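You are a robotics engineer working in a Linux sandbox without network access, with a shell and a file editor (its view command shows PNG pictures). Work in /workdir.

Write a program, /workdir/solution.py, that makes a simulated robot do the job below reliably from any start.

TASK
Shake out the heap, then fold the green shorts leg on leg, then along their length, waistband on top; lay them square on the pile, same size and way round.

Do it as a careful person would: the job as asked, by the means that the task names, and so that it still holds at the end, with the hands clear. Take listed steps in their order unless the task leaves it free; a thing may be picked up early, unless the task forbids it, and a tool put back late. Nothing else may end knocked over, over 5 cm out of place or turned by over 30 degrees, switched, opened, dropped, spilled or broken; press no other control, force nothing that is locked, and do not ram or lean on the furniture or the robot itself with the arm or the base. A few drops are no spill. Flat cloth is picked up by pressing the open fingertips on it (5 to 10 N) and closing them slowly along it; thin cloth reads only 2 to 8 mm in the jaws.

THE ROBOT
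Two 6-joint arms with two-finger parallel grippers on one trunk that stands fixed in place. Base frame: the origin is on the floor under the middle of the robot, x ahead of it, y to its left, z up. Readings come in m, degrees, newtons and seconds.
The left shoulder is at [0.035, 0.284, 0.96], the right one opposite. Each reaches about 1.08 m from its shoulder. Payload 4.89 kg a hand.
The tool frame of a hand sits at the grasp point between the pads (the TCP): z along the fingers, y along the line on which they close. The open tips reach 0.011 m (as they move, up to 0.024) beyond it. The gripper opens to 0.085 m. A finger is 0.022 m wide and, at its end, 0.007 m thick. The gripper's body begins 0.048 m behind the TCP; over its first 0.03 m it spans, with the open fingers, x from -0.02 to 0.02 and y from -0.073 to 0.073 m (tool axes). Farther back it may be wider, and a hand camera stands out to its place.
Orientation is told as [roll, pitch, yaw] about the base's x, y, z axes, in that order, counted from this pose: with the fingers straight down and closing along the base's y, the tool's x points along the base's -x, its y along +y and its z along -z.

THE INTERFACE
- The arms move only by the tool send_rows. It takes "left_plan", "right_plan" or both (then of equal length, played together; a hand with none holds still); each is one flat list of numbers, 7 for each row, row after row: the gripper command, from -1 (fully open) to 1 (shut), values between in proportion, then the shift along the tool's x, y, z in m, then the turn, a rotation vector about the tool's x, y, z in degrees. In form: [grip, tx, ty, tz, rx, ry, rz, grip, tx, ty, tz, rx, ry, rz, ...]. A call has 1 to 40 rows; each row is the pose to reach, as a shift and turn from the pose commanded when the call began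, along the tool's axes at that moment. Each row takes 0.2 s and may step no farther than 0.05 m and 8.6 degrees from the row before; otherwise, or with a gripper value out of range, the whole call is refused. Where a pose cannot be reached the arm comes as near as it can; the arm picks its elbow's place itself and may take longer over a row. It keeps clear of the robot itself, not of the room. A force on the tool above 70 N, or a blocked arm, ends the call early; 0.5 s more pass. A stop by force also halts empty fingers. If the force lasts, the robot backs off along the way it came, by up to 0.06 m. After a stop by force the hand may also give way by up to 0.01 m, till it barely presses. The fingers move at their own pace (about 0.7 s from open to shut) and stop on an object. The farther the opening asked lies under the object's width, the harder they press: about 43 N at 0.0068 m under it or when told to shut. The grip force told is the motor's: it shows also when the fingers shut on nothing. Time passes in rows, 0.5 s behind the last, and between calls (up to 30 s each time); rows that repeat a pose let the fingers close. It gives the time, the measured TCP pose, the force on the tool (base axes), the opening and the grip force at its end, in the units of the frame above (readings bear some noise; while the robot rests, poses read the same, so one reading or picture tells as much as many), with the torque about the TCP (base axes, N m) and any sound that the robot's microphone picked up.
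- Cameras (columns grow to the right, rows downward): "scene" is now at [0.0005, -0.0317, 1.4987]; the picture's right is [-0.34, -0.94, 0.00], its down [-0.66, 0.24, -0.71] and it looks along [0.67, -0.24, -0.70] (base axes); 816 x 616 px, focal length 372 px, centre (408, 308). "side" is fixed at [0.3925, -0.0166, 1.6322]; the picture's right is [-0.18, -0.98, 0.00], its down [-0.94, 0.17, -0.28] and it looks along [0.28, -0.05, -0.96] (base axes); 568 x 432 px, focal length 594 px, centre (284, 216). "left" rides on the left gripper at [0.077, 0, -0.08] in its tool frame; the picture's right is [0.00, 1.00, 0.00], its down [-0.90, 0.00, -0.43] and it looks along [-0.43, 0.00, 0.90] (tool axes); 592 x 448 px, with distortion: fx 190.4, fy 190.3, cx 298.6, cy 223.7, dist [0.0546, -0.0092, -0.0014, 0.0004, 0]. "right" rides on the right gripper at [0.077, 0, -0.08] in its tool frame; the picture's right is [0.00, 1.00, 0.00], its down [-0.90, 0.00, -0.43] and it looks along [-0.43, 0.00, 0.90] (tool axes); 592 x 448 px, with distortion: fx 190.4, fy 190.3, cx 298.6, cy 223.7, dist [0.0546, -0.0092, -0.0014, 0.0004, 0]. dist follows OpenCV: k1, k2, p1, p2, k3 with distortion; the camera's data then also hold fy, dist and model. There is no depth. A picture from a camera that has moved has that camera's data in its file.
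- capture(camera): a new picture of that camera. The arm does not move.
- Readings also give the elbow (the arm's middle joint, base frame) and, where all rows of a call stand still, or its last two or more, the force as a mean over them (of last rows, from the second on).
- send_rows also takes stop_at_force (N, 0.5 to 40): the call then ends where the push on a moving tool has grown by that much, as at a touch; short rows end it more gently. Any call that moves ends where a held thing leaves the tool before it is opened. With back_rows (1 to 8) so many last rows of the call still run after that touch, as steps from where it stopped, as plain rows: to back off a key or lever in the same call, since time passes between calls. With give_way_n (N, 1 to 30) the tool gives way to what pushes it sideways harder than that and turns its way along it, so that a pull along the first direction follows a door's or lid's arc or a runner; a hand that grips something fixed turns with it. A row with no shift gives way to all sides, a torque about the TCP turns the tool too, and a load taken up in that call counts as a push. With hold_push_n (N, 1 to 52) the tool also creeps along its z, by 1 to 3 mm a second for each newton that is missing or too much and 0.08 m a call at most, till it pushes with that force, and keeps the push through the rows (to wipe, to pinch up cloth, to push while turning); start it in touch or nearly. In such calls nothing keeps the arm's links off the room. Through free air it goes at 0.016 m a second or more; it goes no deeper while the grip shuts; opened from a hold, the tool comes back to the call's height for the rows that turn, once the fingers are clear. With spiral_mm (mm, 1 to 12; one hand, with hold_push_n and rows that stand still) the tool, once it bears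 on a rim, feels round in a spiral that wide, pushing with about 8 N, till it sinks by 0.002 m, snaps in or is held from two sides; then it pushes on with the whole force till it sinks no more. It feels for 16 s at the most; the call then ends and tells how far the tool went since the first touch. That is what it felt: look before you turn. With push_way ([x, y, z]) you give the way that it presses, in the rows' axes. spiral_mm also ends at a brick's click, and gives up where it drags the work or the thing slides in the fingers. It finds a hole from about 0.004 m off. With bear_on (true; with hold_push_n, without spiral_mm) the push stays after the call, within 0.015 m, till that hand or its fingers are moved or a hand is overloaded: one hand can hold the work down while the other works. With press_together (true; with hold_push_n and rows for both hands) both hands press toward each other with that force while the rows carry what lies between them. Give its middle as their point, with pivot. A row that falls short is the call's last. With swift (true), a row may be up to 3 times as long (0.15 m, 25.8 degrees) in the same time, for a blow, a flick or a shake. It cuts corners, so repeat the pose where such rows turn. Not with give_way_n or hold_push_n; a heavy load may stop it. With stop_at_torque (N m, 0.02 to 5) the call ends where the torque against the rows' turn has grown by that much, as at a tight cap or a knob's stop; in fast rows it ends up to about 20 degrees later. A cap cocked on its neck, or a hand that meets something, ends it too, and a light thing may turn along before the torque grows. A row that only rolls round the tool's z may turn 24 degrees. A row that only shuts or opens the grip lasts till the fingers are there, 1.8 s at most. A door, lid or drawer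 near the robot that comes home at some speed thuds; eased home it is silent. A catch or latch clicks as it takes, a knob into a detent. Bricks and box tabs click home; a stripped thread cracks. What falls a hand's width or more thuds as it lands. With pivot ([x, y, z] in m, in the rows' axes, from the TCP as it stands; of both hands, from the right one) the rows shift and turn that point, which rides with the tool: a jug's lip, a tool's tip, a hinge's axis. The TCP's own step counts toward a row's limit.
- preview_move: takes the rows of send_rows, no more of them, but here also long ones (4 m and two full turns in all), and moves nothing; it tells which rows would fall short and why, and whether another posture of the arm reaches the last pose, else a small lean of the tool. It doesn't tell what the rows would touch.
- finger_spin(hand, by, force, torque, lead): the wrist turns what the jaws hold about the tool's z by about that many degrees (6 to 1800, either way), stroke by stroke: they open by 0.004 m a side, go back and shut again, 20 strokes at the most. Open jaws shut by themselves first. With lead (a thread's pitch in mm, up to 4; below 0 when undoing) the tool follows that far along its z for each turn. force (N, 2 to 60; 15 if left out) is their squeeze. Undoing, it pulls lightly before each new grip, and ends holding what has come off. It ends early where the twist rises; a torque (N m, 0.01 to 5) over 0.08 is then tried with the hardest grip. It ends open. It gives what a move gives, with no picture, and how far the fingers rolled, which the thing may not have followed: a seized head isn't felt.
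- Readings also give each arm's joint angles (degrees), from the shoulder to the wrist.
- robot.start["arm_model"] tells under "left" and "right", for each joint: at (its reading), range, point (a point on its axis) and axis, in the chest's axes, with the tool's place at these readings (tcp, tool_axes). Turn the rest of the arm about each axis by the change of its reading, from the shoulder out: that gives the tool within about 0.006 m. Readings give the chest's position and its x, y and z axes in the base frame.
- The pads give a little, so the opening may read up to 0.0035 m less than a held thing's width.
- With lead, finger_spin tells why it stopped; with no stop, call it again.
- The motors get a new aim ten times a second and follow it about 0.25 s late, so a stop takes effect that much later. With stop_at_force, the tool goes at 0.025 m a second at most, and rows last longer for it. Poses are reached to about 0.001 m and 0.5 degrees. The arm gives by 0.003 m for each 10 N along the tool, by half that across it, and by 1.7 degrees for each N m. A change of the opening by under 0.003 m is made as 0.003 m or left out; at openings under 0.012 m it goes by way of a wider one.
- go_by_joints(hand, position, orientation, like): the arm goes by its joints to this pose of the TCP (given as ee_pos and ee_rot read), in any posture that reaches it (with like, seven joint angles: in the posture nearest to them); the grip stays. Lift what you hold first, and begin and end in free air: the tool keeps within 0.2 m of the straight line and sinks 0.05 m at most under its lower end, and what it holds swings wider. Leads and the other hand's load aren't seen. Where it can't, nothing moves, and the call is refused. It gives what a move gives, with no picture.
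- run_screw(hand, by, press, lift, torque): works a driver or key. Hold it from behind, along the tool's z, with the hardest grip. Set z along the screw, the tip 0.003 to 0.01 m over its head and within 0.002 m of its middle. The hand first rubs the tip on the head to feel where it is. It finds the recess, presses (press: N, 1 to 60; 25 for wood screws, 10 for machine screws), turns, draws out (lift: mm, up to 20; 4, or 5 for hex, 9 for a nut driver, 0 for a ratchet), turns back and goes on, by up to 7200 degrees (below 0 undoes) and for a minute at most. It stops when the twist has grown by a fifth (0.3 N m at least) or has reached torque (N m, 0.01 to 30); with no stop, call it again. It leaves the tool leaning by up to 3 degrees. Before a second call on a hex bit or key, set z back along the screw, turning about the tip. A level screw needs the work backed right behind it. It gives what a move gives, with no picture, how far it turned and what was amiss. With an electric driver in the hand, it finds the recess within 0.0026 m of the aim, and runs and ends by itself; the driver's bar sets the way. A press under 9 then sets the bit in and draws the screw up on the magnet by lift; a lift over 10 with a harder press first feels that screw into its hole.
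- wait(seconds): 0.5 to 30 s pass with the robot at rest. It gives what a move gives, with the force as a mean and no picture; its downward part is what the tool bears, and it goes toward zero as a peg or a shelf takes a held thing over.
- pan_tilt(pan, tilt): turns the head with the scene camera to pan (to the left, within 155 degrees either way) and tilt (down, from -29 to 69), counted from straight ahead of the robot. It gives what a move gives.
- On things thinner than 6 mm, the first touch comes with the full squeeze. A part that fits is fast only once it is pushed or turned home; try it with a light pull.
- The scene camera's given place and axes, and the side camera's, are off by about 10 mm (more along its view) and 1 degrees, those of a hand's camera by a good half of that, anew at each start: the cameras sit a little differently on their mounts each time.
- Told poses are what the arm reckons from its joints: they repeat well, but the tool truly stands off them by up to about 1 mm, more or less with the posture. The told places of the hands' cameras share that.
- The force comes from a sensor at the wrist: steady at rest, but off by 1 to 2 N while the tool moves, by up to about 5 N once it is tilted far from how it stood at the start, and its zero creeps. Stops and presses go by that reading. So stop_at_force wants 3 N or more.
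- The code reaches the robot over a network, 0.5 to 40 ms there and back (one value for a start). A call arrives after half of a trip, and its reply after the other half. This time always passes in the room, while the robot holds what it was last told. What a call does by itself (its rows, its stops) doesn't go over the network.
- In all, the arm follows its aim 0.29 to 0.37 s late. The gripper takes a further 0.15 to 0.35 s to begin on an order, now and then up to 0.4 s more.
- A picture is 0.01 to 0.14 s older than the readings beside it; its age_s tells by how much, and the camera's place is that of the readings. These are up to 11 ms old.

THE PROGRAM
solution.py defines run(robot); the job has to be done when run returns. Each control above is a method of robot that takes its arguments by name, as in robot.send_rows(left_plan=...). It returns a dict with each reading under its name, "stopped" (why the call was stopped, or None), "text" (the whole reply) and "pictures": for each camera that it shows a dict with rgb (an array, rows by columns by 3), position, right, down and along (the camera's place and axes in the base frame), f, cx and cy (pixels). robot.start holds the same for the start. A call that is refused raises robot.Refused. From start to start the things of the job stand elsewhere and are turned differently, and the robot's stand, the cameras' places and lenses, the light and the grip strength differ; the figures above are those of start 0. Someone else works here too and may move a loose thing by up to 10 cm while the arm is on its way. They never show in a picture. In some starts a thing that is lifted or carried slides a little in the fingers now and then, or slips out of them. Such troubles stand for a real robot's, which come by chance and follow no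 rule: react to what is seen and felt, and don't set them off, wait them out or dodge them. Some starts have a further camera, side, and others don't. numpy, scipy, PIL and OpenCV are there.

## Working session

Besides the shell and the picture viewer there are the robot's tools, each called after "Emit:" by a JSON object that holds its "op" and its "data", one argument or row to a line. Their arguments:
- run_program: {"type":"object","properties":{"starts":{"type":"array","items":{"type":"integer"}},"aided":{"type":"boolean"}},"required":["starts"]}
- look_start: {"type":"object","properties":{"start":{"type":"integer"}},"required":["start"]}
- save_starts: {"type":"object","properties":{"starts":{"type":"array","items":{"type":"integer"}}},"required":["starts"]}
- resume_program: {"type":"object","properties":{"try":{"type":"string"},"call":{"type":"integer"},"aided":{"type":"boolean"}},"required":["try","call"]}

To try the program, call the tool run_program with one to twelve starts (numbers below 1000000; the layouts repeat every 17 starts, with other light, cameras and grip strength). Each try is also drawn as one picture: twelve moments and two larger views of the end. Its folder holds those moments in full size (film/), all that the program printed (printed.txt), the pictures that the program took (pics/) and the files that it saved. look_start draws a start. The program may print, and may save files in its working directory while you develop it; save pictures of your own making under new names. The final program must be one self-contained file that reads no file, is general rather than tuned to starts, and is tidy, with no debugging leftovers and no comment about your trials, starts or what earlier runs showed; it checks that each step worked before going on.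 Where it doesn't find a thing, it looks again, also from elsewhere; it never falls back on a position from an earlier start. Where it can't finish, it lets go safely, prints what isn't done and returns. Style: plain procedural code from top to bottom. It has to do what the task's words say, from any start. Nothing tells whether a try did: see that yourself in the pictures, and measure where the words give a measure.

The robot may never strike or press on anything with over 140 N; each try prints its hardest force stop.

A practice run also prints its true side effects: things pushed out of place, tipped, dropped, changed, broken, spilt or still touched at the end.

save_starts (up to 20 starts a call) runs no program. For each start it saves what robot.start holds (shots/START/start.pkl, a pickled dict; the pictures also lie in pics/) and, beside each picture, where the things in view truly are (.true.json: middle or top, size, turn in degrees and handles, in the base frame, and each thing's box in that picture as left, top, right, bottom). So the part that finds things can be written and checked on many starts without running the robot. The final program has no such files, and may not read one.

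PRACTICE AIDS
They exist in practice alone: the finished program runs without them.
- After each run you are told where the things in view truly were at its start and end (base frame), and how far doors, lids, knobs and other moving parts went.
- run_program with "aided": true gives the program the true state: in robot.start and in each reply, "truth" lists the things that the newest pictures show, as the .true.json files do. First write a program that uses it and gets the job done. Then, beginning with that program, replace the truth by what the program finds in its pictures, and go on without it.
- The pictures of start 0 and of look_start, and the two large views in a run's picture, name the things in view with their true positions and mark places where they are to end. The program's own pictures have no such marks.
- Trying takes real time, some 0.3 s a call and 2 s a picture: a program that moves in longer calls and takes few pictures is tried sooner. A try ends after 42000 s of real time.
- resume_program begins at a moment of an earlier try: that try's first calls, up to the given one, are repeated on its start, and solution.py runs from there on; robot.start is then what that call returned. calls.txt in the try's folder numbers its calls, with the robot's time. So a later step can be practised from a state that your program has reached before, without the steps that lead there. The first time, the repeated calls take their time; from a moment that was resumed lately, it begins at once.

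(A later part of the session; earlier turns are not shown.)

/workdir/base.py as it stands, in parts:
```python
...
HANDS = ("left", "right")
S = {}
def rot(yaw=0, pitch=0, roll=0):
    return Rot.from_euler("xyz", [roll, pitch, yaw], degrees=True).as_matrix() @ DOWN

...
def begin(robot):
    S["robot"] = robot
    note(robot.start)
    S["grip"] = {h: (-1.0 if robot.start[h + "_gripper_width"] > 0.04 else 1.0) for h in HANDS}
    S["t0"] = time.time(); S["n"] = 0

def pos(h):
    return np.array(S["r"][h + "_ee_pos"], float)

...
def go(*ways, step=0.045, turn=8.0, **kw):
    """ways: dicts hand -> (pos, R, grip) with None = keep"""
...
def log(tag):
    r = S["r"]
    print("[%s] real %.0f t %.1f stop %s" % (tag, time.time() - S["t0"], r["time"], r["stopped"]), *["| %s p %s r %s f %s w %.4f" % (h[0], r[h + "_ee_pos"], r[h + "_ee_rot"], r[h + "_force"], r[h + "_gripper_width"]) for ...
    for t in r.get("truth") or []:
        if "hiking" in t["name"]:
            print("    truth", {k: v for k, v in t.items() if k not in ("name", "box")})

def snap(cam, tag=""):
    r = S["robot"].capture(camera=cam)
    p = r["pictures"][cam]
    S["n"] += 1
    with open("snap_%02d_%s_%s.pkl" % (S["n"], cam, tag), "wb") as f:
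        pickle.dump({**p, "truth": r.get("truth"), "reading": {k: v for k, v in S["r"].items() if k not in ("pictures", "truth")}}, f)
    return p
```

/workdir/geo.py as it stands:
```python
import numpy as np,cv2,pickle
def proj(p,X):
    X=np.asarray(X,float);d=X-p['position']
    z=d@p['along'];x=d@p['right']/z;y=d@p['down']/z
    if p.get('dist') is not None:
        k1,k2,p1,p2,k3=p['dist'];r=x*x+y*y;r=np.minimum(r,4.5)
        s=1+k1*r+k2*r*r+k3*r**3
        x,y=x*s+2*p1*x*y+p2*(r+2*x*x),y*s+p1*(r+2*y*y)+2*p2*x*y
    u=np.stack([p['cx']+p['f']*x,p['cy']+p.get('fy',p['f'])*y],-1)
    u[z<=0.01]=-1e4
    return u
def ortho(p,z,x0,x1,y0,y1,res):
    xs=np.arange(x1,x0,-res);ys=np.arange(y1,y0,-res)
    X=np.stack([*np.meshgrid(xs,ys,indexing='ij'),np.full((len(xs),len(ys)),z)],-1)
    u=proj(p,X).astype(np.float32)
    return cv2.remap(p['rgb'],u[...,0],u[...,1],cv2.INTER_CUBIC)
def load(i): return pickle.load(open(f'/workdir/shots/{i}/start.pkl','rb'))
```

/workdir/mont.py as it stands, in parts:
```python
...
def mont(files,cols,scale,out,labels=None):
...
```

View /workdir/runs/004_start3/film.png

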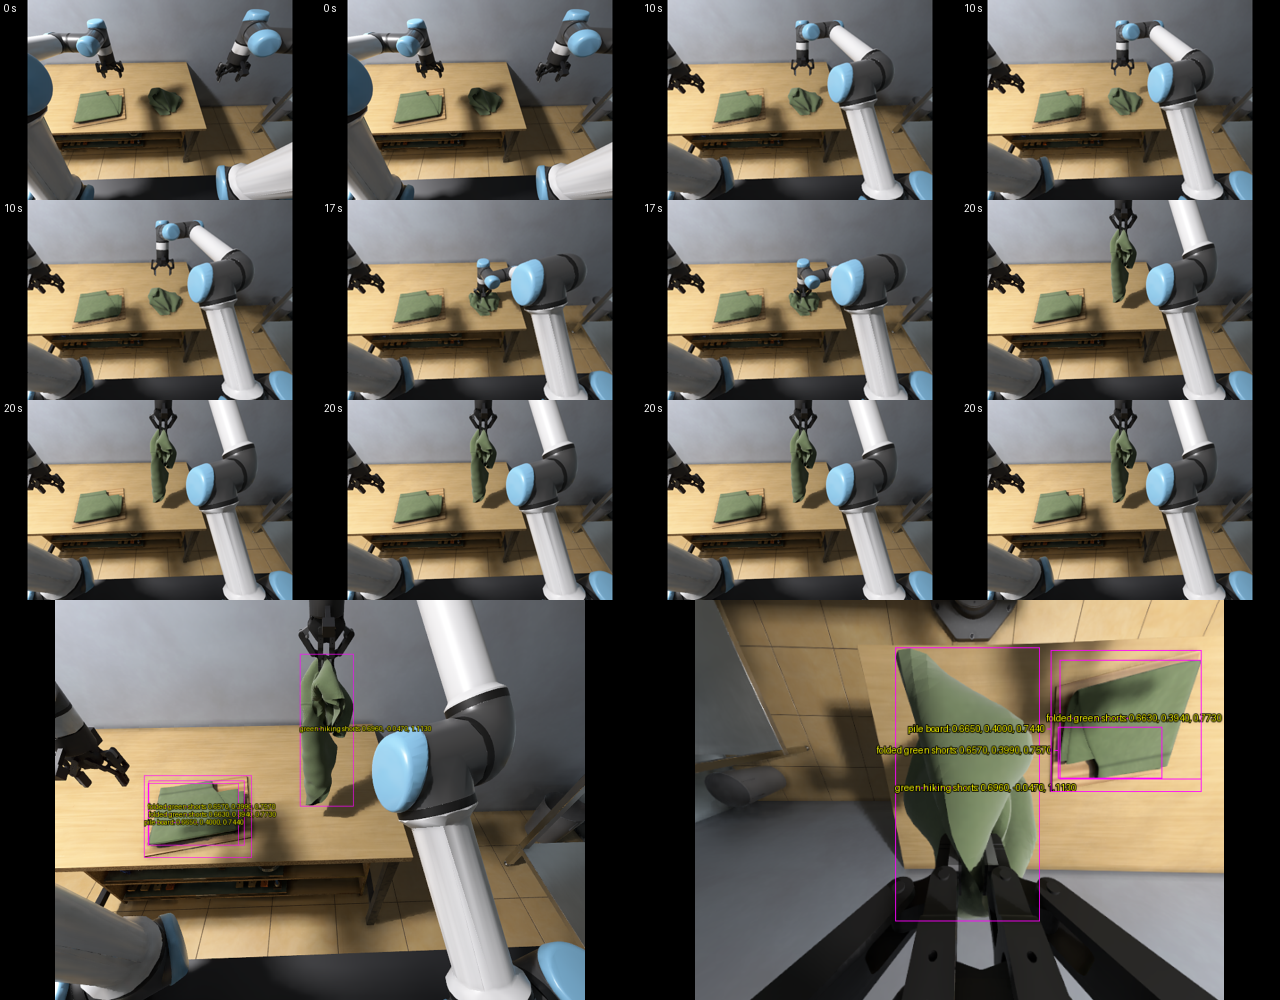

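View /workdir/tmp/a.png

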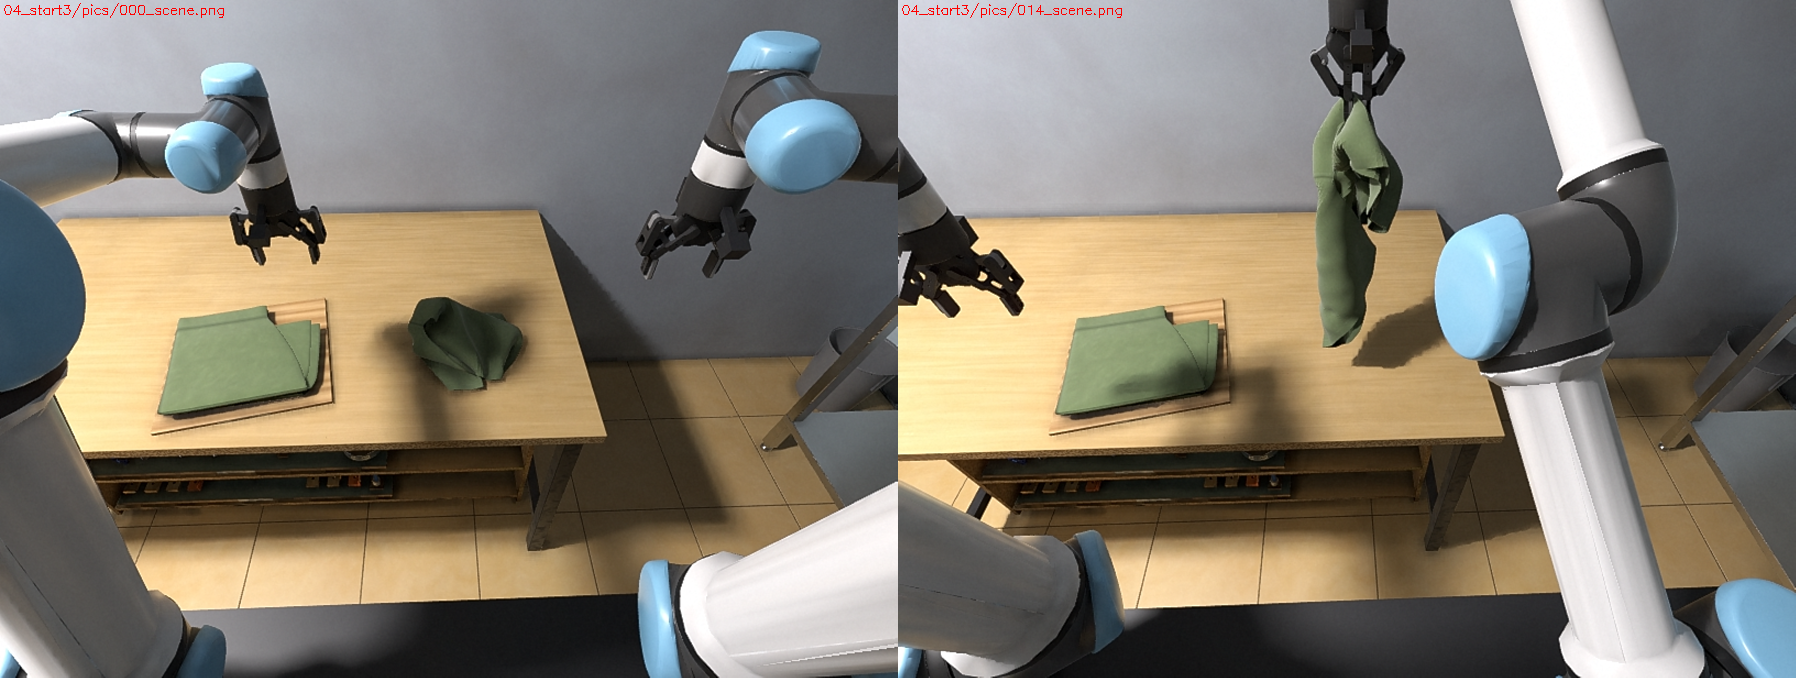

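```bash
cd /workdir; cat >> base.py <<'E'

SIDE = {"left": 1.0, "right": -1.0}
OTHER = {"left": "right", "right": "left"}
UP = np.array([0.0, 0.0, 1.0])

def unit(v):
    v = np.asarray(v, float)
    return v / max(np.linalg.norm(v), 1e-9)

def at(xy, z):
    return np.array([xy[0], xy[1], z], float)

def posture(h, p, R):
    """Reach left (m), wrist bend and wrist roll (degrees)."""
    m = np.array([1.0, SIDE[h], 1.0])
    z, x = R[:, 2] * m, R[:, 0] * m
    c = np.asarray(p) * m - 0.242 * z - [0.06, 0.42, 0.96]
    rho = max(np.hypot(c[0], c[1]), 0.13)
    a = np.arctan2(c[1], c[0]) + np.arcsin(0.127 / rho)
    n = np.array([np.sin(a), -np.cos(a), 0.0])
    d = unit(np.cross(n, z))
    w = c - 0.127 * n - 0.1 * d
    bend = np.degrees(np.arccos(np.clip(z @ n, -1, 1)))
    roll = np.degrees(np.arctan2(np.cross(-d, x) @ z, -d @ x))
    return 0.817 - np.linalg.norm(w), bend, roll

def bearing(h, p):
    return np.degrees(np.arctan2(p[1] - SIDE[h] * 0.3, p[0] - 0.06))

def leaned(yaw, lean, way):
    """Fingers down, turned by yaw, then leaned so that they point toward the bearing `way`."""
    axis = np.array([np.sin(np.radians(way)), -np.cos(np.radians(way)), 0.0])
    return Rot.from_rotvec(axis * lean, degrees=True).as_matrix() @ rot(yaw)

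def fit_pose(h, p, yaw, least=0, margin=0.03):
    for lean in range(least, 91, 5):
        R = leaned(yaw, lean, bearing(h, p))
        if posture(h, p, R)[0] > margin:
            break
    return R

def tip_length(w):
    s = 0.6436 - (0.085 - w) / 0.115
    return 0.011 + 0.0575 * (np.sqrt(1 - s * s) - 0.7654)

def grip_of(w):
    return float(np.clip(1 - 2 * w / 0.085, -1, 1))

def project(p, X):
    d = np.asarray(X, float) - p["position"]
    z = d @ p["along"]
    zz = np.maximum(z, 1e-3)
    x, y = d @ p["right"] / zz, d @ p["down"] / zz
    if p.get("dist") is not None:
        k1, k2, p1, p2, k3 = p["dist"]
        r = np.minimum(x * x + y * y, 4.5)
        s = 1 + k1 * r + k2 * r * r + k3 * r ** 3
        x, y = x * s + 2 * p1 * x * y + p2 * (r + 2 * x * x), y * s + p1 * (r + 2 * y * y) + 2 * p2 * x * y
    u = np.stack([p["cx"] + p["f"] * x, p["cy"] + p.get("fy", p["f"]) * y], -1)
    return np.where((z > 0.01)[..., None], np.clip(u, -1e4, 1e4), -1e4)

def rays(p, uv):
    K = np.array([[p["f"], 0, p["cx"]], [0, p.get("fy", p["f"]), p["cy"]], [0, 0, 1]], float)
    dist = None if p.get("dist") is None else np.asarray(p["dist"], float)
    n = cv2.undistortPoints(np.asarray(uv, float).reshape(-1, 1, 2), K, dist)[:, 0]
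    return n[:, :1] * p["right"] + n[:, 1:] * p["down"] + p["along"]

def on_plane(p, uv, z):
    d = rays(p, uv)
    return p["position"] + d * ((z - p["position"][2]) / np.minimum(d[:, 2], -1e-3))[:, None]

def chroma(rgb):
    f = cv2.GaussianBlur(rgb.astype(np.float32), (0, 0), 0.8) + 4
    return np.log(f[..., 1] / f[..., 0]), np.log(f[..., 1] / f[..., 2]), f.mean(-1)

def green(p):
    a, b, v = chroma(p["rgb"])
    wood = (b - a > 0.3) & (a < 0) & (v > 90)
    a0, b0 = (np.median(a[wood]), np.median(b[wood])) if wood.sum() > 500 else (-0.16, 0.37)
    m = ((a - a0 > 0.2) & (b - b0 > -0.27) & ((a - a0) + (b - b0) > 0.1)).astype(np.uint8)
    return cv2.morphologyEx(m, cv2.MORPH_OPEN, np.ones((3, 3), np.uint8))
E
python3 - <<'E'
from base import *
import geo,mont
s=geo.load(0)
print(posture('left',s['left_ee_pos'],rot()),posture('right',s['right_ee_pos'],rot()))
print(posture('right',[0.6921, -0.0508, 1.2496],rot()))
print(posture('left',[0.7, 0.3898, 0.9307],rot(0,20)))
ims=[]
for i in range(17):
    s=geo.load(i)
    for c in ('scene','left','right'):
        p=s['pictures'][c]
        a,b,v=chroma(p['rgb']); wood=(b-a>0.3)&(a<0)&(v>90);m=green(p)>0
        print(i,c,'wood %.2f %.2f'%(np.median(a[wood]),np.median(b[wood])),'cloth',np.percentile(a[m],[5,50,95]).round(2),np.percentile(b[m],[5,50,95]).round(2)) if m.any() and i%3==1 else 0
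        im=p['rgb'][...,::-1].copy();cv2.drawContours(im,cv2.findContours(m.astype(np.uint8),cv2.RETR_LIST,cv2.CHAIN_APPROX_NONE)[0],-1,(0,0,255),2)
        ims.append(cv2.resize(im,(296,224),interpolation=cv2.INTER_AREA))
mont.mont(ims,6,1,'tmp/a.png')
E
```

```text
(np.float64(0.19985903015531958), np.float64(90.0), np.float64(-10.926676741352246)) (np.float64(0.2832054708358648), np.float64(90.0), np.float64(1.9134753525601902))
(np.float64(-0.0004007579949316664), np.float64(90.0), np.float64(-20.297660986331316))
(np.float64(0.1567865315404371), np.float64(92.63286728000948), np.float64(7.258236926282525))
1 scene wood -0.19 0.30 cloth [0.04 0.07 0.11] [0.17 0.24 0.31]
1 left wood -0.16 0.28 cloth [0.08 0.12 0.14] [0.19 0.27 0.29]
1 right wood -0.14 0.27 cloth [0.1  0.14 0.19] [0.15 0.23 0.34]
4 scene wood -0.17 0.30 cloth [0.08 0.1  0.13] [0.23 0.26 0.31]
4 left wood -0.16 0.30 cloth [0.09 0.12 0.14] [0.19 0.25 0.3 ]
4 right wood -0.12 0.28 cloth [0.13 0.17 0.21] [0.18 0.24 0.28]
7 scene wood -0.16 0.32 cloth [0.08 0.1  0.13] [0.23 0.27 0.33]
7 left wood -0.14 0.30 cloth [0.1  0.13 0.14] [0.23 0.28 0.31]
7 right wood -0.13 0.30 cloth [0.12 0.16 0.19] [0.22 0.26 0.33]
10 scene wood -0.14 0.24 cloth [0.13 0.14 0.26] [-0.02  0.19  0.22]
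10 left wood -0.11 0.22 cloth [0.15 0.18 0.2 ] [0.1  0.17 0.22]
10 right wood -0.14 0.24 cloth [0.11 0.15 0.21] [0.12 0.19 0.25]
13 scene wood -0.25 0.34 cloth [-0.02  0.02  0.04] [0.25 0.3  0.4 ]
13 left wood -0.20 0.31 cloth [0.02 0.05 0.06] [0.26 0.31 0.34]
13 right wood -0.17 0.27 cloth [0.06 0.11 0.13] [0.17 0.24 0.29]
16 scene wood -0.18 0.29 cloth [0.07 0.09 0.12] [0.19 0.23 0.28]
16 left wood -0.16 0.27 cloth [0.08 0.12 0.14] [0.2  0.25 0.29]
16 right wood -0.14 0.26 cloth [0.1  0.14 0.22] [0.14 0.19 0.34]
```

View /workdir/tmp/a.png

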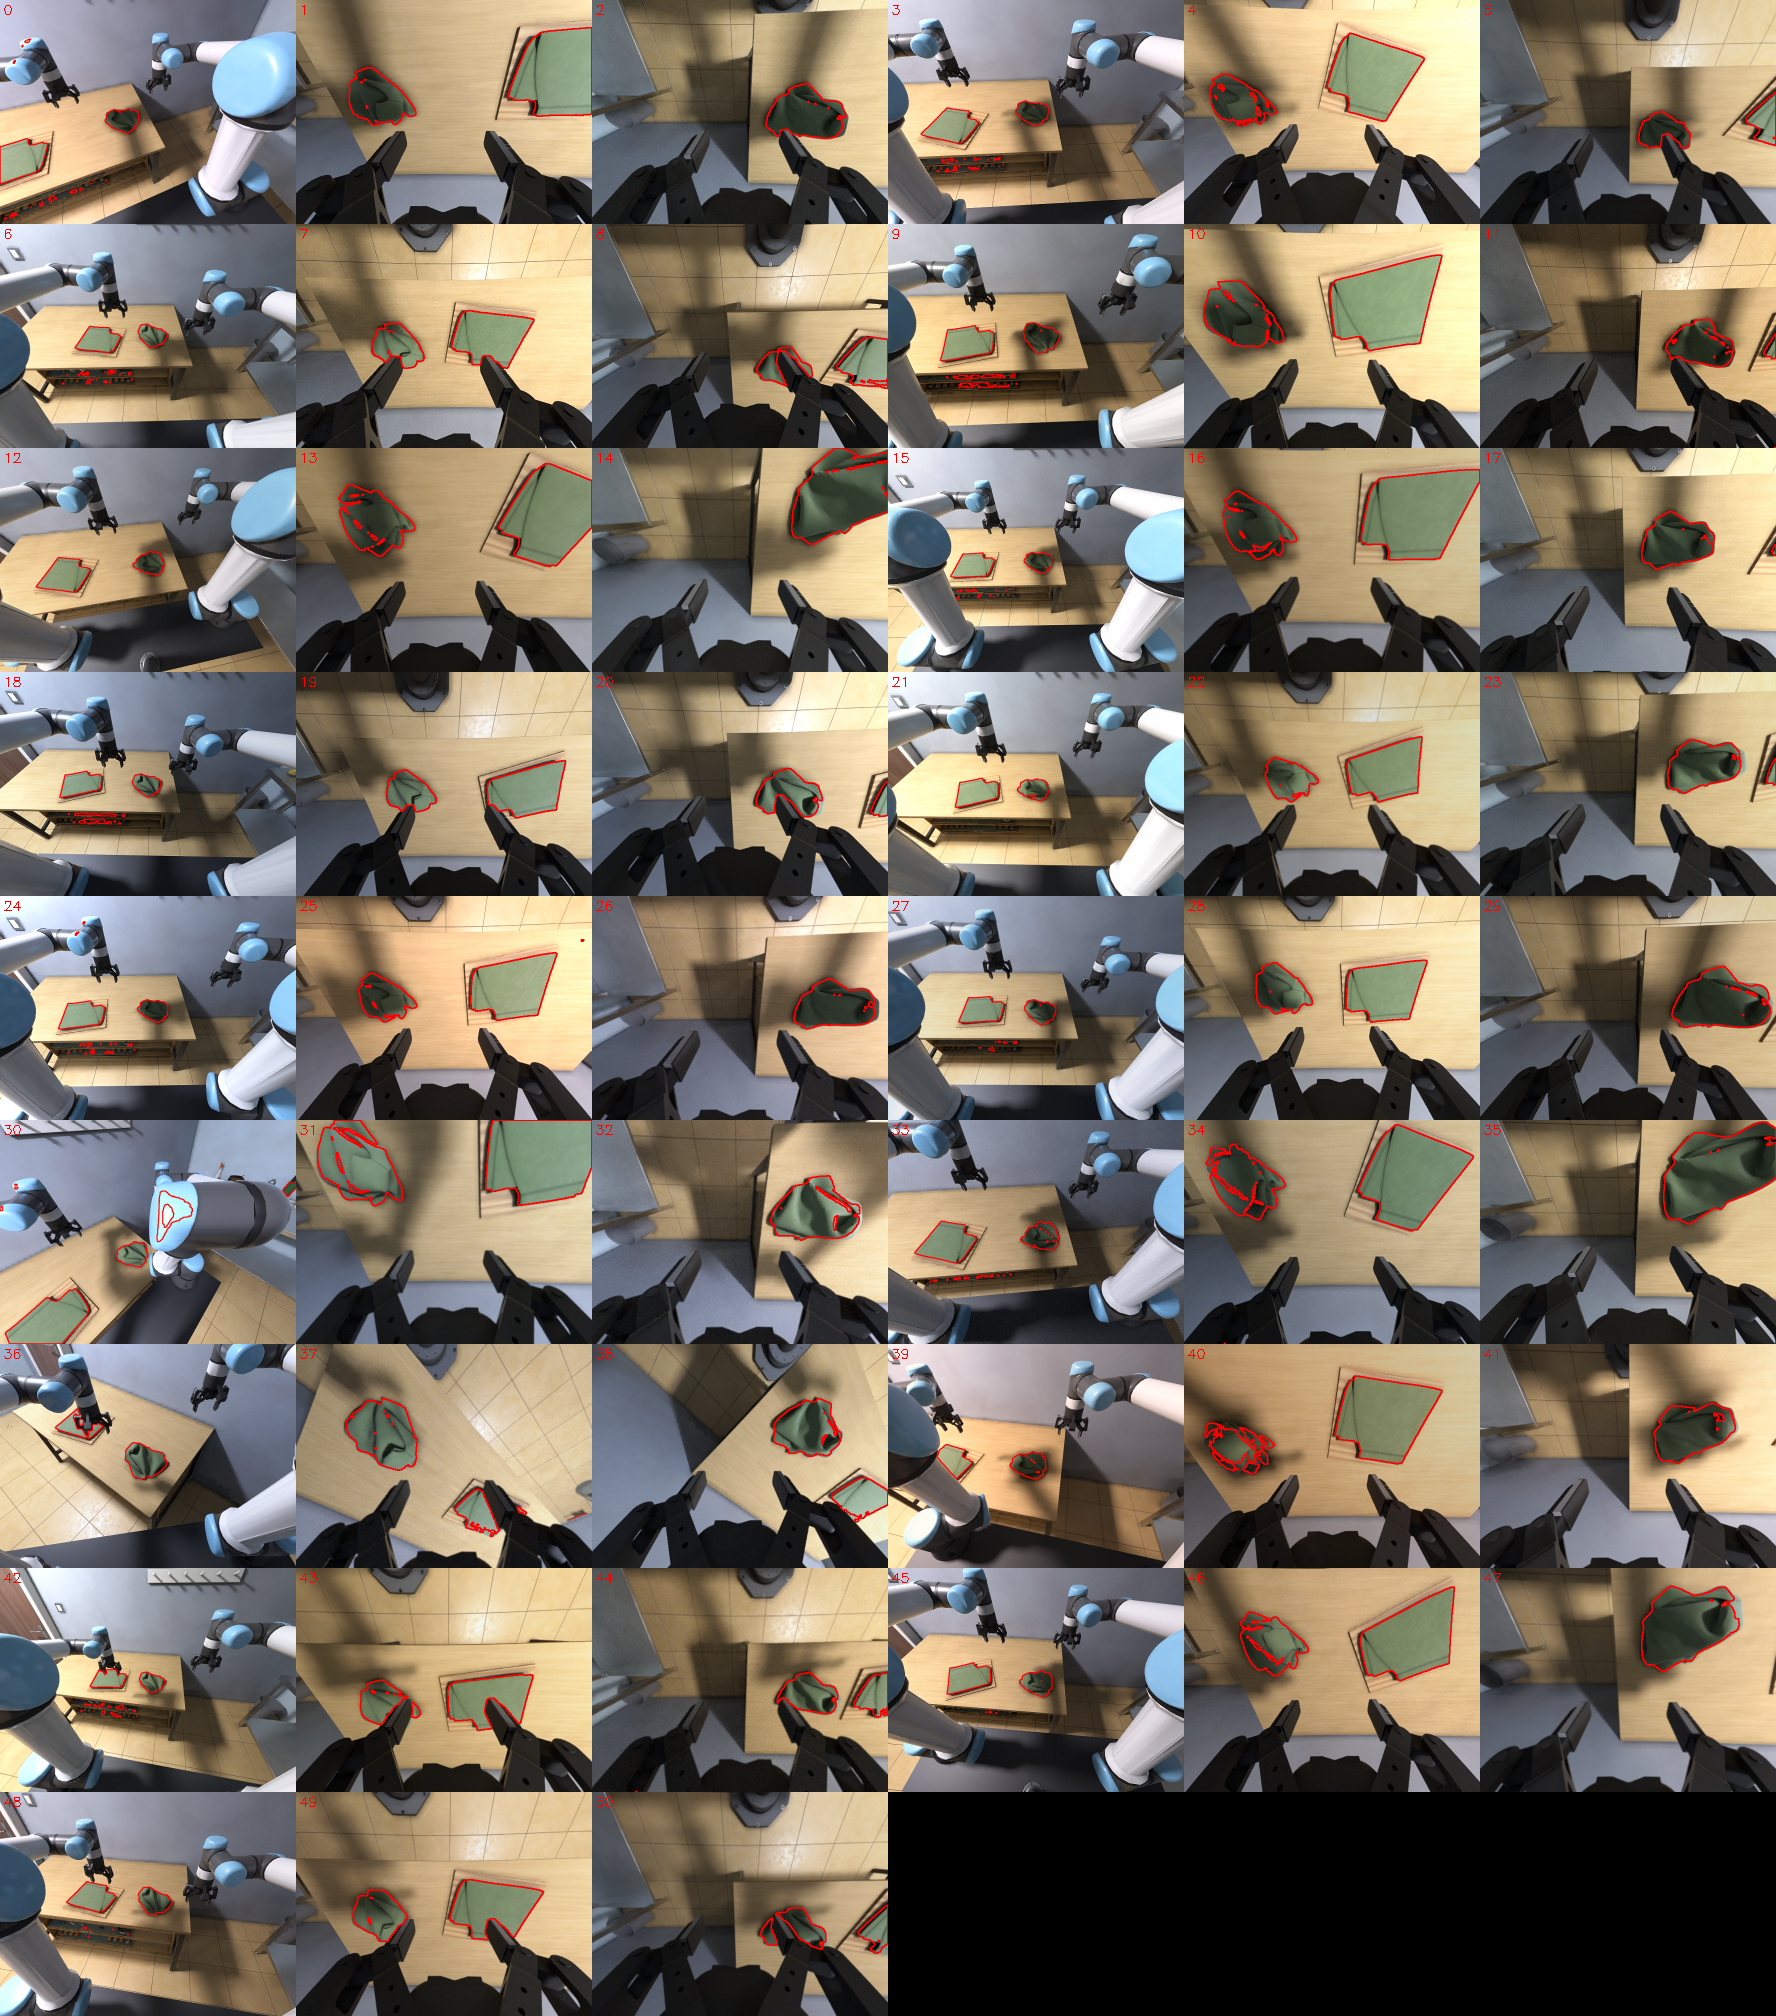

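```bash
cd /workdir; python3 - <<'E'
s=open('base.py').read()
s=s.replace("(a - a0 > 0.2) & (b - b0 > -0.27) & ((a - a0) + (b - b0) > 0.1)","(a - a0 > 0.15) & (b - b0 > -0.25) & ((a - a0) + (b - b0) > 0.04)")
s=s.replace('''print("    truth", {k: v for k, v in t.items() if k not in ("name", "box")})''','''print("    H", t["own_corners"][:2], "W", t["own_corners"][2:], "neck", t["neck"], "open", t["lies_open"])''')
s+='''
TABLE = 0.74
def truth(name="hiking"):
    for t in S["r"].get("truth") or []:
        if name in t["name"]:
            S["truth", name] = t
            break
    return S.get(("truth", name))

def pinch(h, xy, R, w=0.05, z=TABLE, push=7):
    tip = tip_length(w)
    p = at(xy, z + 0.005) - R[:, 2] * tip
    go({h: (p + 0.05 * UP, R, grip_of(w))}, {h: (p,), "step": 0.02}); log("at")
    go({h: (), "n": 4}, {h: (None, None, 1), "n": 5}, {h: (), "n": 1}, hold_push_n=push); log("pinched")

def shake(hs, amp=0.1, times=2):
    ways = []
    for k in range(times):
        ways += [{h: (pos(h) - amp * UP,) for h in hs}, {}, {h: (pos(h),) for h in hs}, {}]
    go(*ways, step=0.15, swift=True); log("shaken")
'''
open('base.py','w').write(s)
E
cat > e2.py <<'E'
def low():
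    t = truth()
    return min(c[2] for c in t["own_corners"] + t["corners"])

def find_tip(h, way, T):
    p = snap(h, "tip")
    m = green(p)
    v, u = np.nonzero(m)
    X = on_plane(p, np.c_[u, v], TABLE + 0.003)[:, :2]
    b = truth("board")
    c, s = np.cos(np.radians(b["yaw"])), np.sin(np.radians(b["yaw"]))
    d = X - b["centre"][:2]
    ok = (np.maximum(abs(d @ [c, s]), abs(d @ [-s, c])) > 0.19) & (np.linalg.norm(X - T, axis=1) < 0.22)
    X = X[ok]
    tip = X[np.argsort(X @ way)[-10:]].mean(0)
    near = X[np.linalg.norm(X - tip, axis=1) < 0.06]
    inward = unit(near.mean(0) - tip)
    print("tip", tip, "inward", inward)
    return tip, inward

def trail_and_take(h, T):
    o = OTHER[h]
    way = np.array([0, SIDE[o]])
    L = pos(h)[2] - low()
    print("length", L)
    a = at(T, TABLE + L + 0.01)
    b = at(T - 0.33 * way, TABLE + L - 0.22)
    yaw = -90 * SIDE[o]
    go({h: (a, fit_pose(h, a, S["yaw"][h], 20))}, {h: (b, fit_pose(h, b, S["yaw"][h], 20)), "step": 0.035, o: (at(T + 0.12 * way, 1.0), rot(yaw), grip_of(0.05))}); log("trailed")
    snap("scene", "trail")
    tip, inward = find_tip(o, way, T)
    yaw = np.clip((np.degrees(np.arctan2(inward[1], inward[0])) - yaw + 180) % 360 - 180, -40, 40) + yaw
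    S["yaw"][o] = yaw
    pinch(o, tip + 0.035 * inward, rot(yaw))
    snap(o, "pinched")

def run(robot):
    begin(robot)
    log("start")
    c = np.array(truth()["centre"][:2]); truth("board")
    S["yaw"] = {"right": 0}
    go({"right": (at(c, 0.92), rot()), "left": ([0.55, 0.45, 1.05], rot(-45))}, {"right": (at(c, 0.80),)})
    go({"right": (pos("right") + 0.006 * UP, None, 1), "n": 4}); log("grabbed")
    top = at(c, 1.38)
    go({"right": (top, fit_pose("right", top, 0, 20))}); log("lifted")
    shake(["right"])
    snap("scene", "hang1")
    T = c + [-0.03, 0.08]
    trail_and_take("right", T)
    go({"right": (None, None, -1)}, {"right": (pos("right") + [-0.1, -0.15, 0.05],)}); log("let go")
    top = at(c, 1.54)
    S["yaw"]["left"] = -45
    go({"left": (top, fit_pose("left", top, -45, 20)), "right": (at(c + [-0.1, -0.3], 1.05), rot(60))}); log("lifted")
    shake(["left"])
    snap("scene", "hang2"); snap("right", "hang2")
    T = c + [-0.03, -0.06]
    trail_and_take("left", T)
    a, b = at(c + [0, 0.33], 1.3), at(c + [0, -0.27], 1.3)
    go({"left": (a, fit_pose("left", a, -45, 20)), "right": (b, fit_pose("right", b, 45, 20))}); log("spread")
    shake(HANDS)
    snap("scene", "hang3")
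E
cat base.py e2.py > solution.py
```

```text
(no output)
```

Emit:
{"op": "run_program", "data": {
  "starts": [3,4,8,15],
  "aided": true
}}

```text
start 3: the program ran to its end; ended at 48 s after 25 calls; force stops 0; side effects: hire shorts is still touched; picture: runs/005_start3/film.png
truly, at the start (base frame, m): green hiking shorts middle [0.692, -0.054, 0.773], its own corners (two of the hem, then the upper outer ends) [[0.652, -0.026, 0.741], [0.611, -0.136, 0.741], [0.705, -0.192, 0.745], [0.788, -0.066, 0.743]], the middle of its top edge [0.681, -0.133, 0.741], 19% lying open; folded green shorts middle [0.663, 0.394, 0.773], turned -78.0 degrees; folded green shorts middle [0.657, 0.399, 0.757], turned -80.0 degrees; pile board middle [0.665, 0.4, 0.744], turned -79.0 degrees
truly, at the end (base frame, m): green hiking shorts middle [0.713, -0.045, 1.121], its own corners (two of the hem, then the upper outer ends) [[0.667, 0.29, 1.262], [0.701, -0.312, 1.247], [0.72, -0.217, 0.919], [0.751, 0.086, 0.904]], the middle of its top edge [0.678, -0.073, 0.922], 16% lying open
]] neck [0.643, -0.191, 0.741] open 0.28
[lifted] real 844 t 29.0 stop None | l p [0.6943, -0.0532, 1.5364] r [29.3, -60.4, -62.1] f [1.0, -0.1, -2.8] w 0.0039 | r p [0.5933, -0.3538, 1.0497] r [0.1, 0.3, 60.0] f [-0.6, 0.5, -0.9] w 0.0850 
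    H [[0.696, -0.061, 1.49], [0.677, -0.196, 0.898]] W [[0.728, -0.107, 0.93], [0.828, -0.008, 1.135]] neck [0.703, -0.02, 1.037] open 0.14
[shaken] real 907 t 31.4 stop None | l p [0.6945, -0.0531, 1.5359] r [29.3, -60.4, -62.1] f [1.0, 0.1, -2.3] w 0.0039 | r p [0.5933, -0.3539, 1.0499] r [0.1, 0.3, 60.0] f [-0.2, 0.9, -0.2] w 0.0850 
    H [[0.698, -0.058, 1.489], [0.641, -0.144, 0.884]] W [[0.747, -0.116, 0.919], [0.812, 0.03, 1.13]] neck [0.753, -0.054, 1.023] open 0.12
length 0.6519
[trailed] real 1002 t 35.4 stop None | l p [0.6632, 0.2153, 1.1722] r [12.4, -16.2, -46.9] f [0.3, 0.2, -0.8] w 0.0035 | r p [0.662, -0.2348, 0.9996] r [0.2, 0.0, 89.9] f [-1.0, 0.5, -0.2] w 0.0499 
    H [[0.637, 0.226, 1.136], [0.621, -0.163, 0.742]] W [[0.706, -0.116, 0.744], [0.686, 0.211, 0.741]] neck [0.698, 0.021, 0.741] open 0.28
tip [ 0.66883532 -0.19182545] inward [-0.16362134  0.98652322]
[at] real 1059 t 37.7 stop None | l p [0.6635, 0.215, 1.1719] r [12.5, -16.1, -46.8] f [0.7, -0.5, -0.9] w 0.0035 | r p [0.6645, -0.1564, 0.7669] r [-0.2, -0.2, 99.3] f [0.1, 0.1, 0.9] w 0.0499 
    H [[0.638, 0.226, 1.136], [0.621, -0.163, 0.741]] W [[0.706, -0.116, 0.743], [0.686, 0.211, 0.741]] neck [0.698, 0.021, 0.741] open 0.28
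[pinched] real 1175 t 42.2 stop None | l p [0.6633, 0.2151, 1.172] r [12.5, -16.1, -46.8] f [0.4, -0.6, -1.2] w 0.0035 | r p [0.6644, -0.1563, 0.7676] r [-0.1, -0.1, 99.5] f [0.2, -0.1, 6.7] w 0.0055 
    H [[0.637, 0.226, 1.136], [0.639, -0.156, 0.742]] W [[0.706, -0.116, 0.742], [0.686, 0.211, 0.741]] neck [0.698, 0.021, 0.741] open 0.26
[spread] real 1253 t 45.5 stop None | l p [0.692, 0.2752, 1.2999] r [13.6, -14.6, -46.8] f [0.9, -2.7, -0.6] w 0.0035 | r p [0.6905, -0.3236, 1.297] r [-14.7, -13.5, 47.0] f [-0.4, 3.1, -1.6] w 0.0055 
    H [[0.667, 0.29, 1.262], [0.7, -0.312, 1.247]] W [[0.73, -0.217, 0.921], [0.762, 0.076, 0.909]] neck [0.696, -0.085, 0.926] open 0.18
[shaken] real 1294 t 47.8 stop None | l p [0.692, 0.2751, 1.2996] r [13.7, -14.6, -46.8] f [0.1, -2.9, -0.9] w 0.0035 | r p [0.6904, -0.3229, 1.2969] r [-15.0, -13.6, 46.7] f [-1.0, 3.8, -1.2] w 0.0055 
    H [[0.667, 0.29, 1.262], [0.701, -0.312, 1.247]] W [[0.725, -0.219, 0.92], [0.752, 0.086, 0.904]] neck [0.679, -0.074, 0.922] open 0.16

start 4: the program crashed; ended at 15 s after 8 calls; force stops 0; side effects: hire shorts is still touched; picture: runs/005_start4/film.png
truly, at the start (base frame, m): green hiking shorts middle [0.499, -0.086, 0.773], its own corners (two of the hem, then the upper outer ends) [[0.451, -0.086, 0.741], [0.48, -0.2, 0.741], [0.589, -0.192, 0.745], [0.585, -0.041, 0.743]], the middle of its top edge [0.536, -0.157, 0.741], 19% lying open
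truly, at the end (base frame, m): green hiking shorts middle [0.487, -0.292, 0.826], its own corners (two of the hem, then the upper outer ends) [[0.345, -0.124, 0.743], [0.516, -0.402, 0.754], [0.567, -0.356, 0.773], [0.538, -0.294, 0.741]], the middle of its top edge [0.538, -0.359, 0.797], 23% lying open
[start] real 0 t 0.0 stop None | l p [0.5403, 0.1493, 1.0634] r [0.0, 0.1, 0.1] f [0.0, 0.0, 0.0] w 0.0852 | r p [0.6042, -0.38, 1.0183] r [0.0, 0.0, 0.0] f [0.0, 0.0, 0.0] w 0.0852 ['scene', 'right', 'left', 'side']
    H [[0.451, -0.086, 0.741], [0.48, -0.2, 0.741]] W [[0.589, -0.192, 0.745], [0.585, -0.041, 0.743]] neck [0.536, -0.157, 0.741] open 0.19
[grabbed] real 131 t 4.4 stop None | l p [0.5503, 0.4497, 1.0497] r [0.2, -0.2, -45.1] f [-0.8, -0.6, -0.6] w 0.0852 | r p [0.4994, -0.0863, 0.8071] r [0.2, 0.1, 0.0] f [0.5, 0.3, 1.8] w 0.0295 
    H [[0.451, -0.086, 0.741], [0.48, -0.2, 0.742]] W [[0.59, -0.194, 0.745], [0.586, -0.041, 0.743]] neck [0.537, -0.158, 0.741] open 0.18
[lifted] real 297 t 7.7 stop None | l p [0.5503, 0.4497, 1.0497] r [0.2, -0.2, -45.1] f [-1.1, -0.6, -0.7] w 0.0852 | r p [0.4976, -0.0842, 1.3791] r [8.8, -17.9, -1.5] f [0.2, 0.3, -2.7] w 0.0113 
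    H [[0.414, -0.099, 0.978], [0.541, -0.148, 1.206]] W [[0.596, -0.102, 1.23], [0.586, -0.078, 1.164]] neck [0.568, -0.105, 1.255] open 0.11
[shaken] real 402 t 10.0 stop None | l p [0.5501, 0.4495, 1.05] r [0.2, -0.2, -45.1] f [-0.8, -0.8, -0.2] w 0.0852 | r p [0.4975, -0.0845, 1.3788] r [8.9, -17.9, -1.5] f [0.5, -0.2, -2.7] w 0.0113 
    H [[0.409, -0.096, 0.975], [0.536, -0.146, 1.204]] W [[0.591, -0.106, 1.228], [0.582, -0.077, 1.162]] neck [0.564, -0.108, 1.253] open 0.11
length 0.40380000000000005
[trailed] real 548 t 14.6 stop None | l p [0.4691, 0.1141, 0.9998] r [-0.1, 0.1, -89.9] f [-0.5, -0.1, -0.1] w 0.0499 | r p [0.4698, -0.3357, 0.9241] r [-1.5, -20.0, 0.3] f [0.1, 0.7, -1.3] w 0.0113 
    H [[0.345, -0.124, 0.743], [0.515, -0.394, 0.752]] W [[0.563, -0.349, 0.771], [0.538, -0.294, 0.741]] neck [0.536, -0.354, 0.796] open 0.23
Traceback (most recent call last):
  File "solution.py", line 231, in run
    trail_and_take("right", T)
    ~~~~~~~~~~~~~~^^^^^^^^^^^^
  File "solution.py", line 213, in trail_and_take
    tip, inward = find_tip(o, way, T)
                  ~~~~~~~~^^^^^^^^^^^
  File "solution.py", line 193, in find_tip
    c, s = np.cos(np.radians(b["yaw"])), np.sin(np.radians(b["yaw"]))
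                             ~^^^^^^^
TypeError: 'NoneType' object is not subscriptable

start 8: the program ran to its end; ended at 49 s after 25 calls; force stops 0; side effects: hire shorts is still touched; picture: runs/005_start8/film.png
truly, at the start (base frame, m): green hiking shorts middle [0.709, -0.038, 0.773], its own corners (two of the hem, then the upper outer ends) [[0.662, -0.031, 0.741], [0.673, -0.148, 0.741], [0.783, -0.156, 0.745], [0.801, -0.006, 0.743]], the middle of its top edge [0.735, -0.114, 0.741], 18% lying open; folded green shorts middle [0.674, 0.489, 0.773], turned -80.0 degrees; folded green shorts middle [0.669, 0.493, 0.757], turned -82.0 degrees; pile board middle [0.677, 0.495, 0.744], turned -81.0 degrees
truly, at the end (base frame, m): green hiking shorts middle [0.731, -0.031, 1.191], its own corners (two of the hem, then the upper outer ends) [[0.665, 0.328, 1.201], [0.704, -0.339, 1.207], [0.754, -0.253, 1.058], [0.763, 0.085, 1.005]], the middle of its top edge [0.729, -0.075, 1.028], 17% lying open
737, -0.313, 0.741] open 0.3
[lifted] real 1056 t 30.7 stop None | l p [0.7074, -0.0448, 1.5364] r [39.4, -63.1, -70.4] f [0.3, 1.7, -2.2] w 0.0039 | r p [0.6081, -0.3379, 1.0506] r [0.2, 0.1, 59.9] f [0.1, -0.3, -0.8] w 0.0851 
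    H [[0.682, -0.027, 1.437], [0.724, -0.082, 0.913]] W [[0.837, -0.105, 0.983], [0.761, -0.014, 1.208]] neck [0.744, -0.052, 1.114] open 0.11
[shaken] real 1106 t 32.9 stop None | l p [0.7081, -0.0447, 1.5359] r [39.9, -63.3, -70.9] f [-0.9, 1.6, -2.2] w 0.0039 | r p [0.6082, -0.3381, 1.0505] r [0.2, 0.1, 59.9] f [-0.5, 0.4, -0.7] w 0.0851 
    H [[0.682, -0.026, 1.437], [0.738, -0.038, 0.915]] W [[0.819, -0.061, 0.979], [0.762, -0.005, 1.209]] neck [0.737, -0.024, 1.115] open 0.09
length 0.6209
[trailed] real 1202 t 36.8 stop None | l p [0.6783, 0.232, 1.1418] r [12.9, -15.8, -46.7] f [-0.1, 0.5, -1.1] w 0.0039 | r p [0.679, -0.2179, 1.0003] r [-0.2, 0.0, 90.2] f [-0.2, -0.2, -0.6] w 0.0497 
    H [[0.619, 0.265, 1.05], [0.669, -0.087, 0.741]] W [[0.812, -0.01, 0.746], [0.72, 0.271, 0.782]] neck [0.678, 0.116, 0.741] open 0.27
tip [ 0.61364396 -0.14191706] inward [0.05220978 0.99863614]
[at] real 1242 t 39.0 stop None | l p [0.6784, 0.2318, 1.1411] r [12.8, -15.8, -46.7] f [-0.1, 0.6, -1.4] w 0.0039 | r p [0.6149, -0.107, 0.7669] r [0.3, -0.2, 86.9] f [-0.2, 0.3, 1.5] w 0.0499 
    H [[0.618, 0.265, 1.05], [0.669, -0.087, 0.741]] W [[0.812, -0.01, 0.746], [0.726, 0.265, 0.781]] neck [0.678, 0.116, 0.741] open 0.27
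[pinched] real 1319 t 43.0 stop None | l p [0.6783, 0.2319, 1.1411] r [12.8, -15.8, -46.7] f [-0.3, 0.5, -1.5] w 0.0039 | r p [0.6157, -0.1058, 0.7684] r [0.0, -0.2, 86.8] f [1.5, 0.7, 6.3] w 0.0048 
    H [[0.618, 0.265, 1.05], [0.658, -0.091, 0.741]] W [[0.812, -0.012, 0.746], [0.725, 0.266, 0.781]] neck [0.678, 0.116, 0.742] open 0.26
[spread] real 1392 t 46.4 stop None | l p [0.7089, 0.2877, 1.3005] r [13.9, -14.4, -47.0] f [0.1, -11.4, -1.9] w 0.0039 | r p [0.7091, -0.3038, 1.2976] r [-14.1, -13.9, 47.5] f [-1.3, 12.8, -2.3] w 0.0048 
    H [[0.664, 0.325, 1.2], [0.704, -0.337, 1.207]] W [[0.761, -0.253, 1.058], [0.771, 0.085, 1.006]] neck [0.733, -0.075, 1.028] open 0.18
[shaken] real 1438 t 48.6 stop None | l p [0.7088, 0.2879, 1.301] r [14.0, -14.4, -47.0] f [-0.4, -11.2, -2.2] w 0.0039 | r p [0.7084, -0.3038, 1.2976] r [-14.1, -13.9, 47.4] f [-1.5, 12.4, -2.1] w 0.0048 
    H [[0.666, 0.328, 1.201], [0.704, -0.339, 1.207]] W [[0.754, -0.254, 1.058], [0.762, 0.085, 1.005]] neck [0.729, -0.075, 1.028] open 0.16

start 15: the program ran to its end; ended at 55 s after 25 calls; force stops 0; side effects: hire shorts is still touched; picture: runs/005_start15/film.png
truly, at the start (base frame, m): green hiking shorts middle [0.523, 0.044, 0.773], its own corners (two of the hem, then the upper outer ends) [[0.475, 0.044, 0.741], [0.503, -0.07, 0.741], [0.613, -0.063, 0.745], [0.609, 0.088, 0.743]], the middle of its top edge [0.559, -0.028, 0.741], 19% lying open; folded green shorts middle [0.542, 0.548, 0.773], turned -65.0 degrees; folded green shorts middle [0.525, 0.561, 0.757], turned -67.0 degrees; pile board middle [0.544, 0.554, 0.744], turned -66.0 degrees
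truly, at the end (base frame, m): green hiking shorts middle [0.544, 0.089, 1.112], its own corners (two of the hem, then the upper outer ends) [[0.513, 0.398, 1.142], [0.516, -0.263, 1.273], [0.561, -0.07, 0.89], [0.571, 0.278, 0.961]], the middle of its top edge [0.535, 0.118, 0.918], 15% lying open
] neck [0.515, -0.154, 0.641] open 0.22
[lifted] real 1067 t 31.8 stop None | l p [0.5218, 0.044, 1.5376] r [13.0, -37.8, -49.3] f [-1.4, 0.0, -1.3] w 0.0020 | r p [0.4238, -0.2559, 1.0493] r [0.0, 0.3, 59.8] f [-0.4, -0.2, -1.7] w 0.0853 
    H [[0.492, 0.013, 1.396], [0.516, -0.063, 0.872]] W [[0.624, 0.037, 0.943], [0.457, 0.044, 1.215]] neck [0.541, 0.034, 1.094] open 0.12
[shaken] real 1114 t 34.2 stop None | l p [0.5217, 0.0445, 1.5378] r [13.1, -37.9, -49.4] f [-1.2, 0.0, -2.3] w 0.0020 | r p [0.4237, -0.256, 1.0494] r [0.0, 0.2, 59.7] f [0.2, 0.4, -0.8] w 0.0853 
    H [[0.49, 0.017, 1.399], [0.543, 0.032, 0.869]] W [[0.631, 0.075, 0.945], [0.469, 0.03, 1.21]] neck [0.535, 0.067, 1.096] open 0.09
length 0.6688000000000001
[trailed] real 1204 t 38.1 stop None | l p [0.4948, 0.313, 1.1884] r [14.6, -13.7, -46.8] f [-0.2, -0.3, -1.1] w 0.0020 | r p [0.4919, -0.1351, 1.0005] r [0.0, 0.0, 90.4] f [0.1, 0.8, -0.7] w 0.0496 
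    H [[0.467, 0.312, 1.035], [0.503, -0.008, 0.741]] W [[0.64, 0.141, 0.747], [0.463, 0.359, 0.852]] neck [0.528, 0.286, 0.747] open 0.27
tip [ 0.49615942 -0.01445609] inward [-0.38979115  0.92090328]
[at] real 1245 t 40.5 stop None | l p [0.495, 0.3133, 1.188] r [15.0, -13.9, -46.9] f [-0.4, -0.1, -1.4] w 0.0020 | r p [0.4819, 0.0174, 0.7662] r [0.2, -0.2, 112.7] f [0.4, 1.0, -0.3] w 0.0496 
    H [[0.464, 0.311, 1.036], [0.503, -0.008, 0.742]] W [[0.64, 0.141, 0.747], [0.458, 0.341, 0.848]] neck [0.532, 0.286, 0.745] open 0.27
[pinched] real 1414 t 49.1 stop None | l p [0.4949, 0.3134, 1.1881] r [15.0, -13.9, -46.9] f [-0.4, -0.4, -1.3] w 0.0020 | r p [0.4832, 0.0179, 0.766] r [0.0, 0.1, 112.7] f [0.6, -0.5, 8.7] w 0.0032 
    H [[0.463, 0.311, 1.036], [0.51, -0.009, 0.757]] W [[0.639, 0.139, 0.747], [0.456, 0.341, 0.848]] neck [0.531, 0.285, 0.745] open 0.26
[spread] real 1473 t 52.6 stop None | l p [0.5233, 0.3731, 1.2992] r [16.3, -11.4, -46.4] f [-0.3, -1.8, -1.4] w 0.0020 | r p [0.5238, -0.2273, 1.2957] r [-11.6, -16.2, 46.8] f [1.0, 1.0, -1.5] w 0.0032 
    H [[0.497, 0.397, 1.146], [0.515, -0.262, 1.273]] W [[0.569, -0.071, 0.89], [0.572, 0.277, 0.962]] neck [0.54, 0.117, 0.918] open 0.16
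[shaken] real 1508 t 54.8 stop None | l p [0.5228, 0.3732, 1.2995] r [16.4, -11.4, -46.4] f [-0.5, -1.7, -1.2] w 0.0020 | r p [0.5243, -0.2274, 1.2955] r [-11.7, -16.2, 46.9] f [0.6, 0.9, -0.7] w 0.0032 
    H [[0.513, 0.398, 1.142], [0.516, -0.263, 1.273]] W [[0.561, -0.07, 0.89], [0.57, 0.279, 0.961]] neck [0.535, 0.119, 0.917] open 0.14
```

```bash
cd /workdir; ls runs
```

```text
002_start3
003_start3
004_start3
005_start15
005_start3
005_start4
005_start8
```

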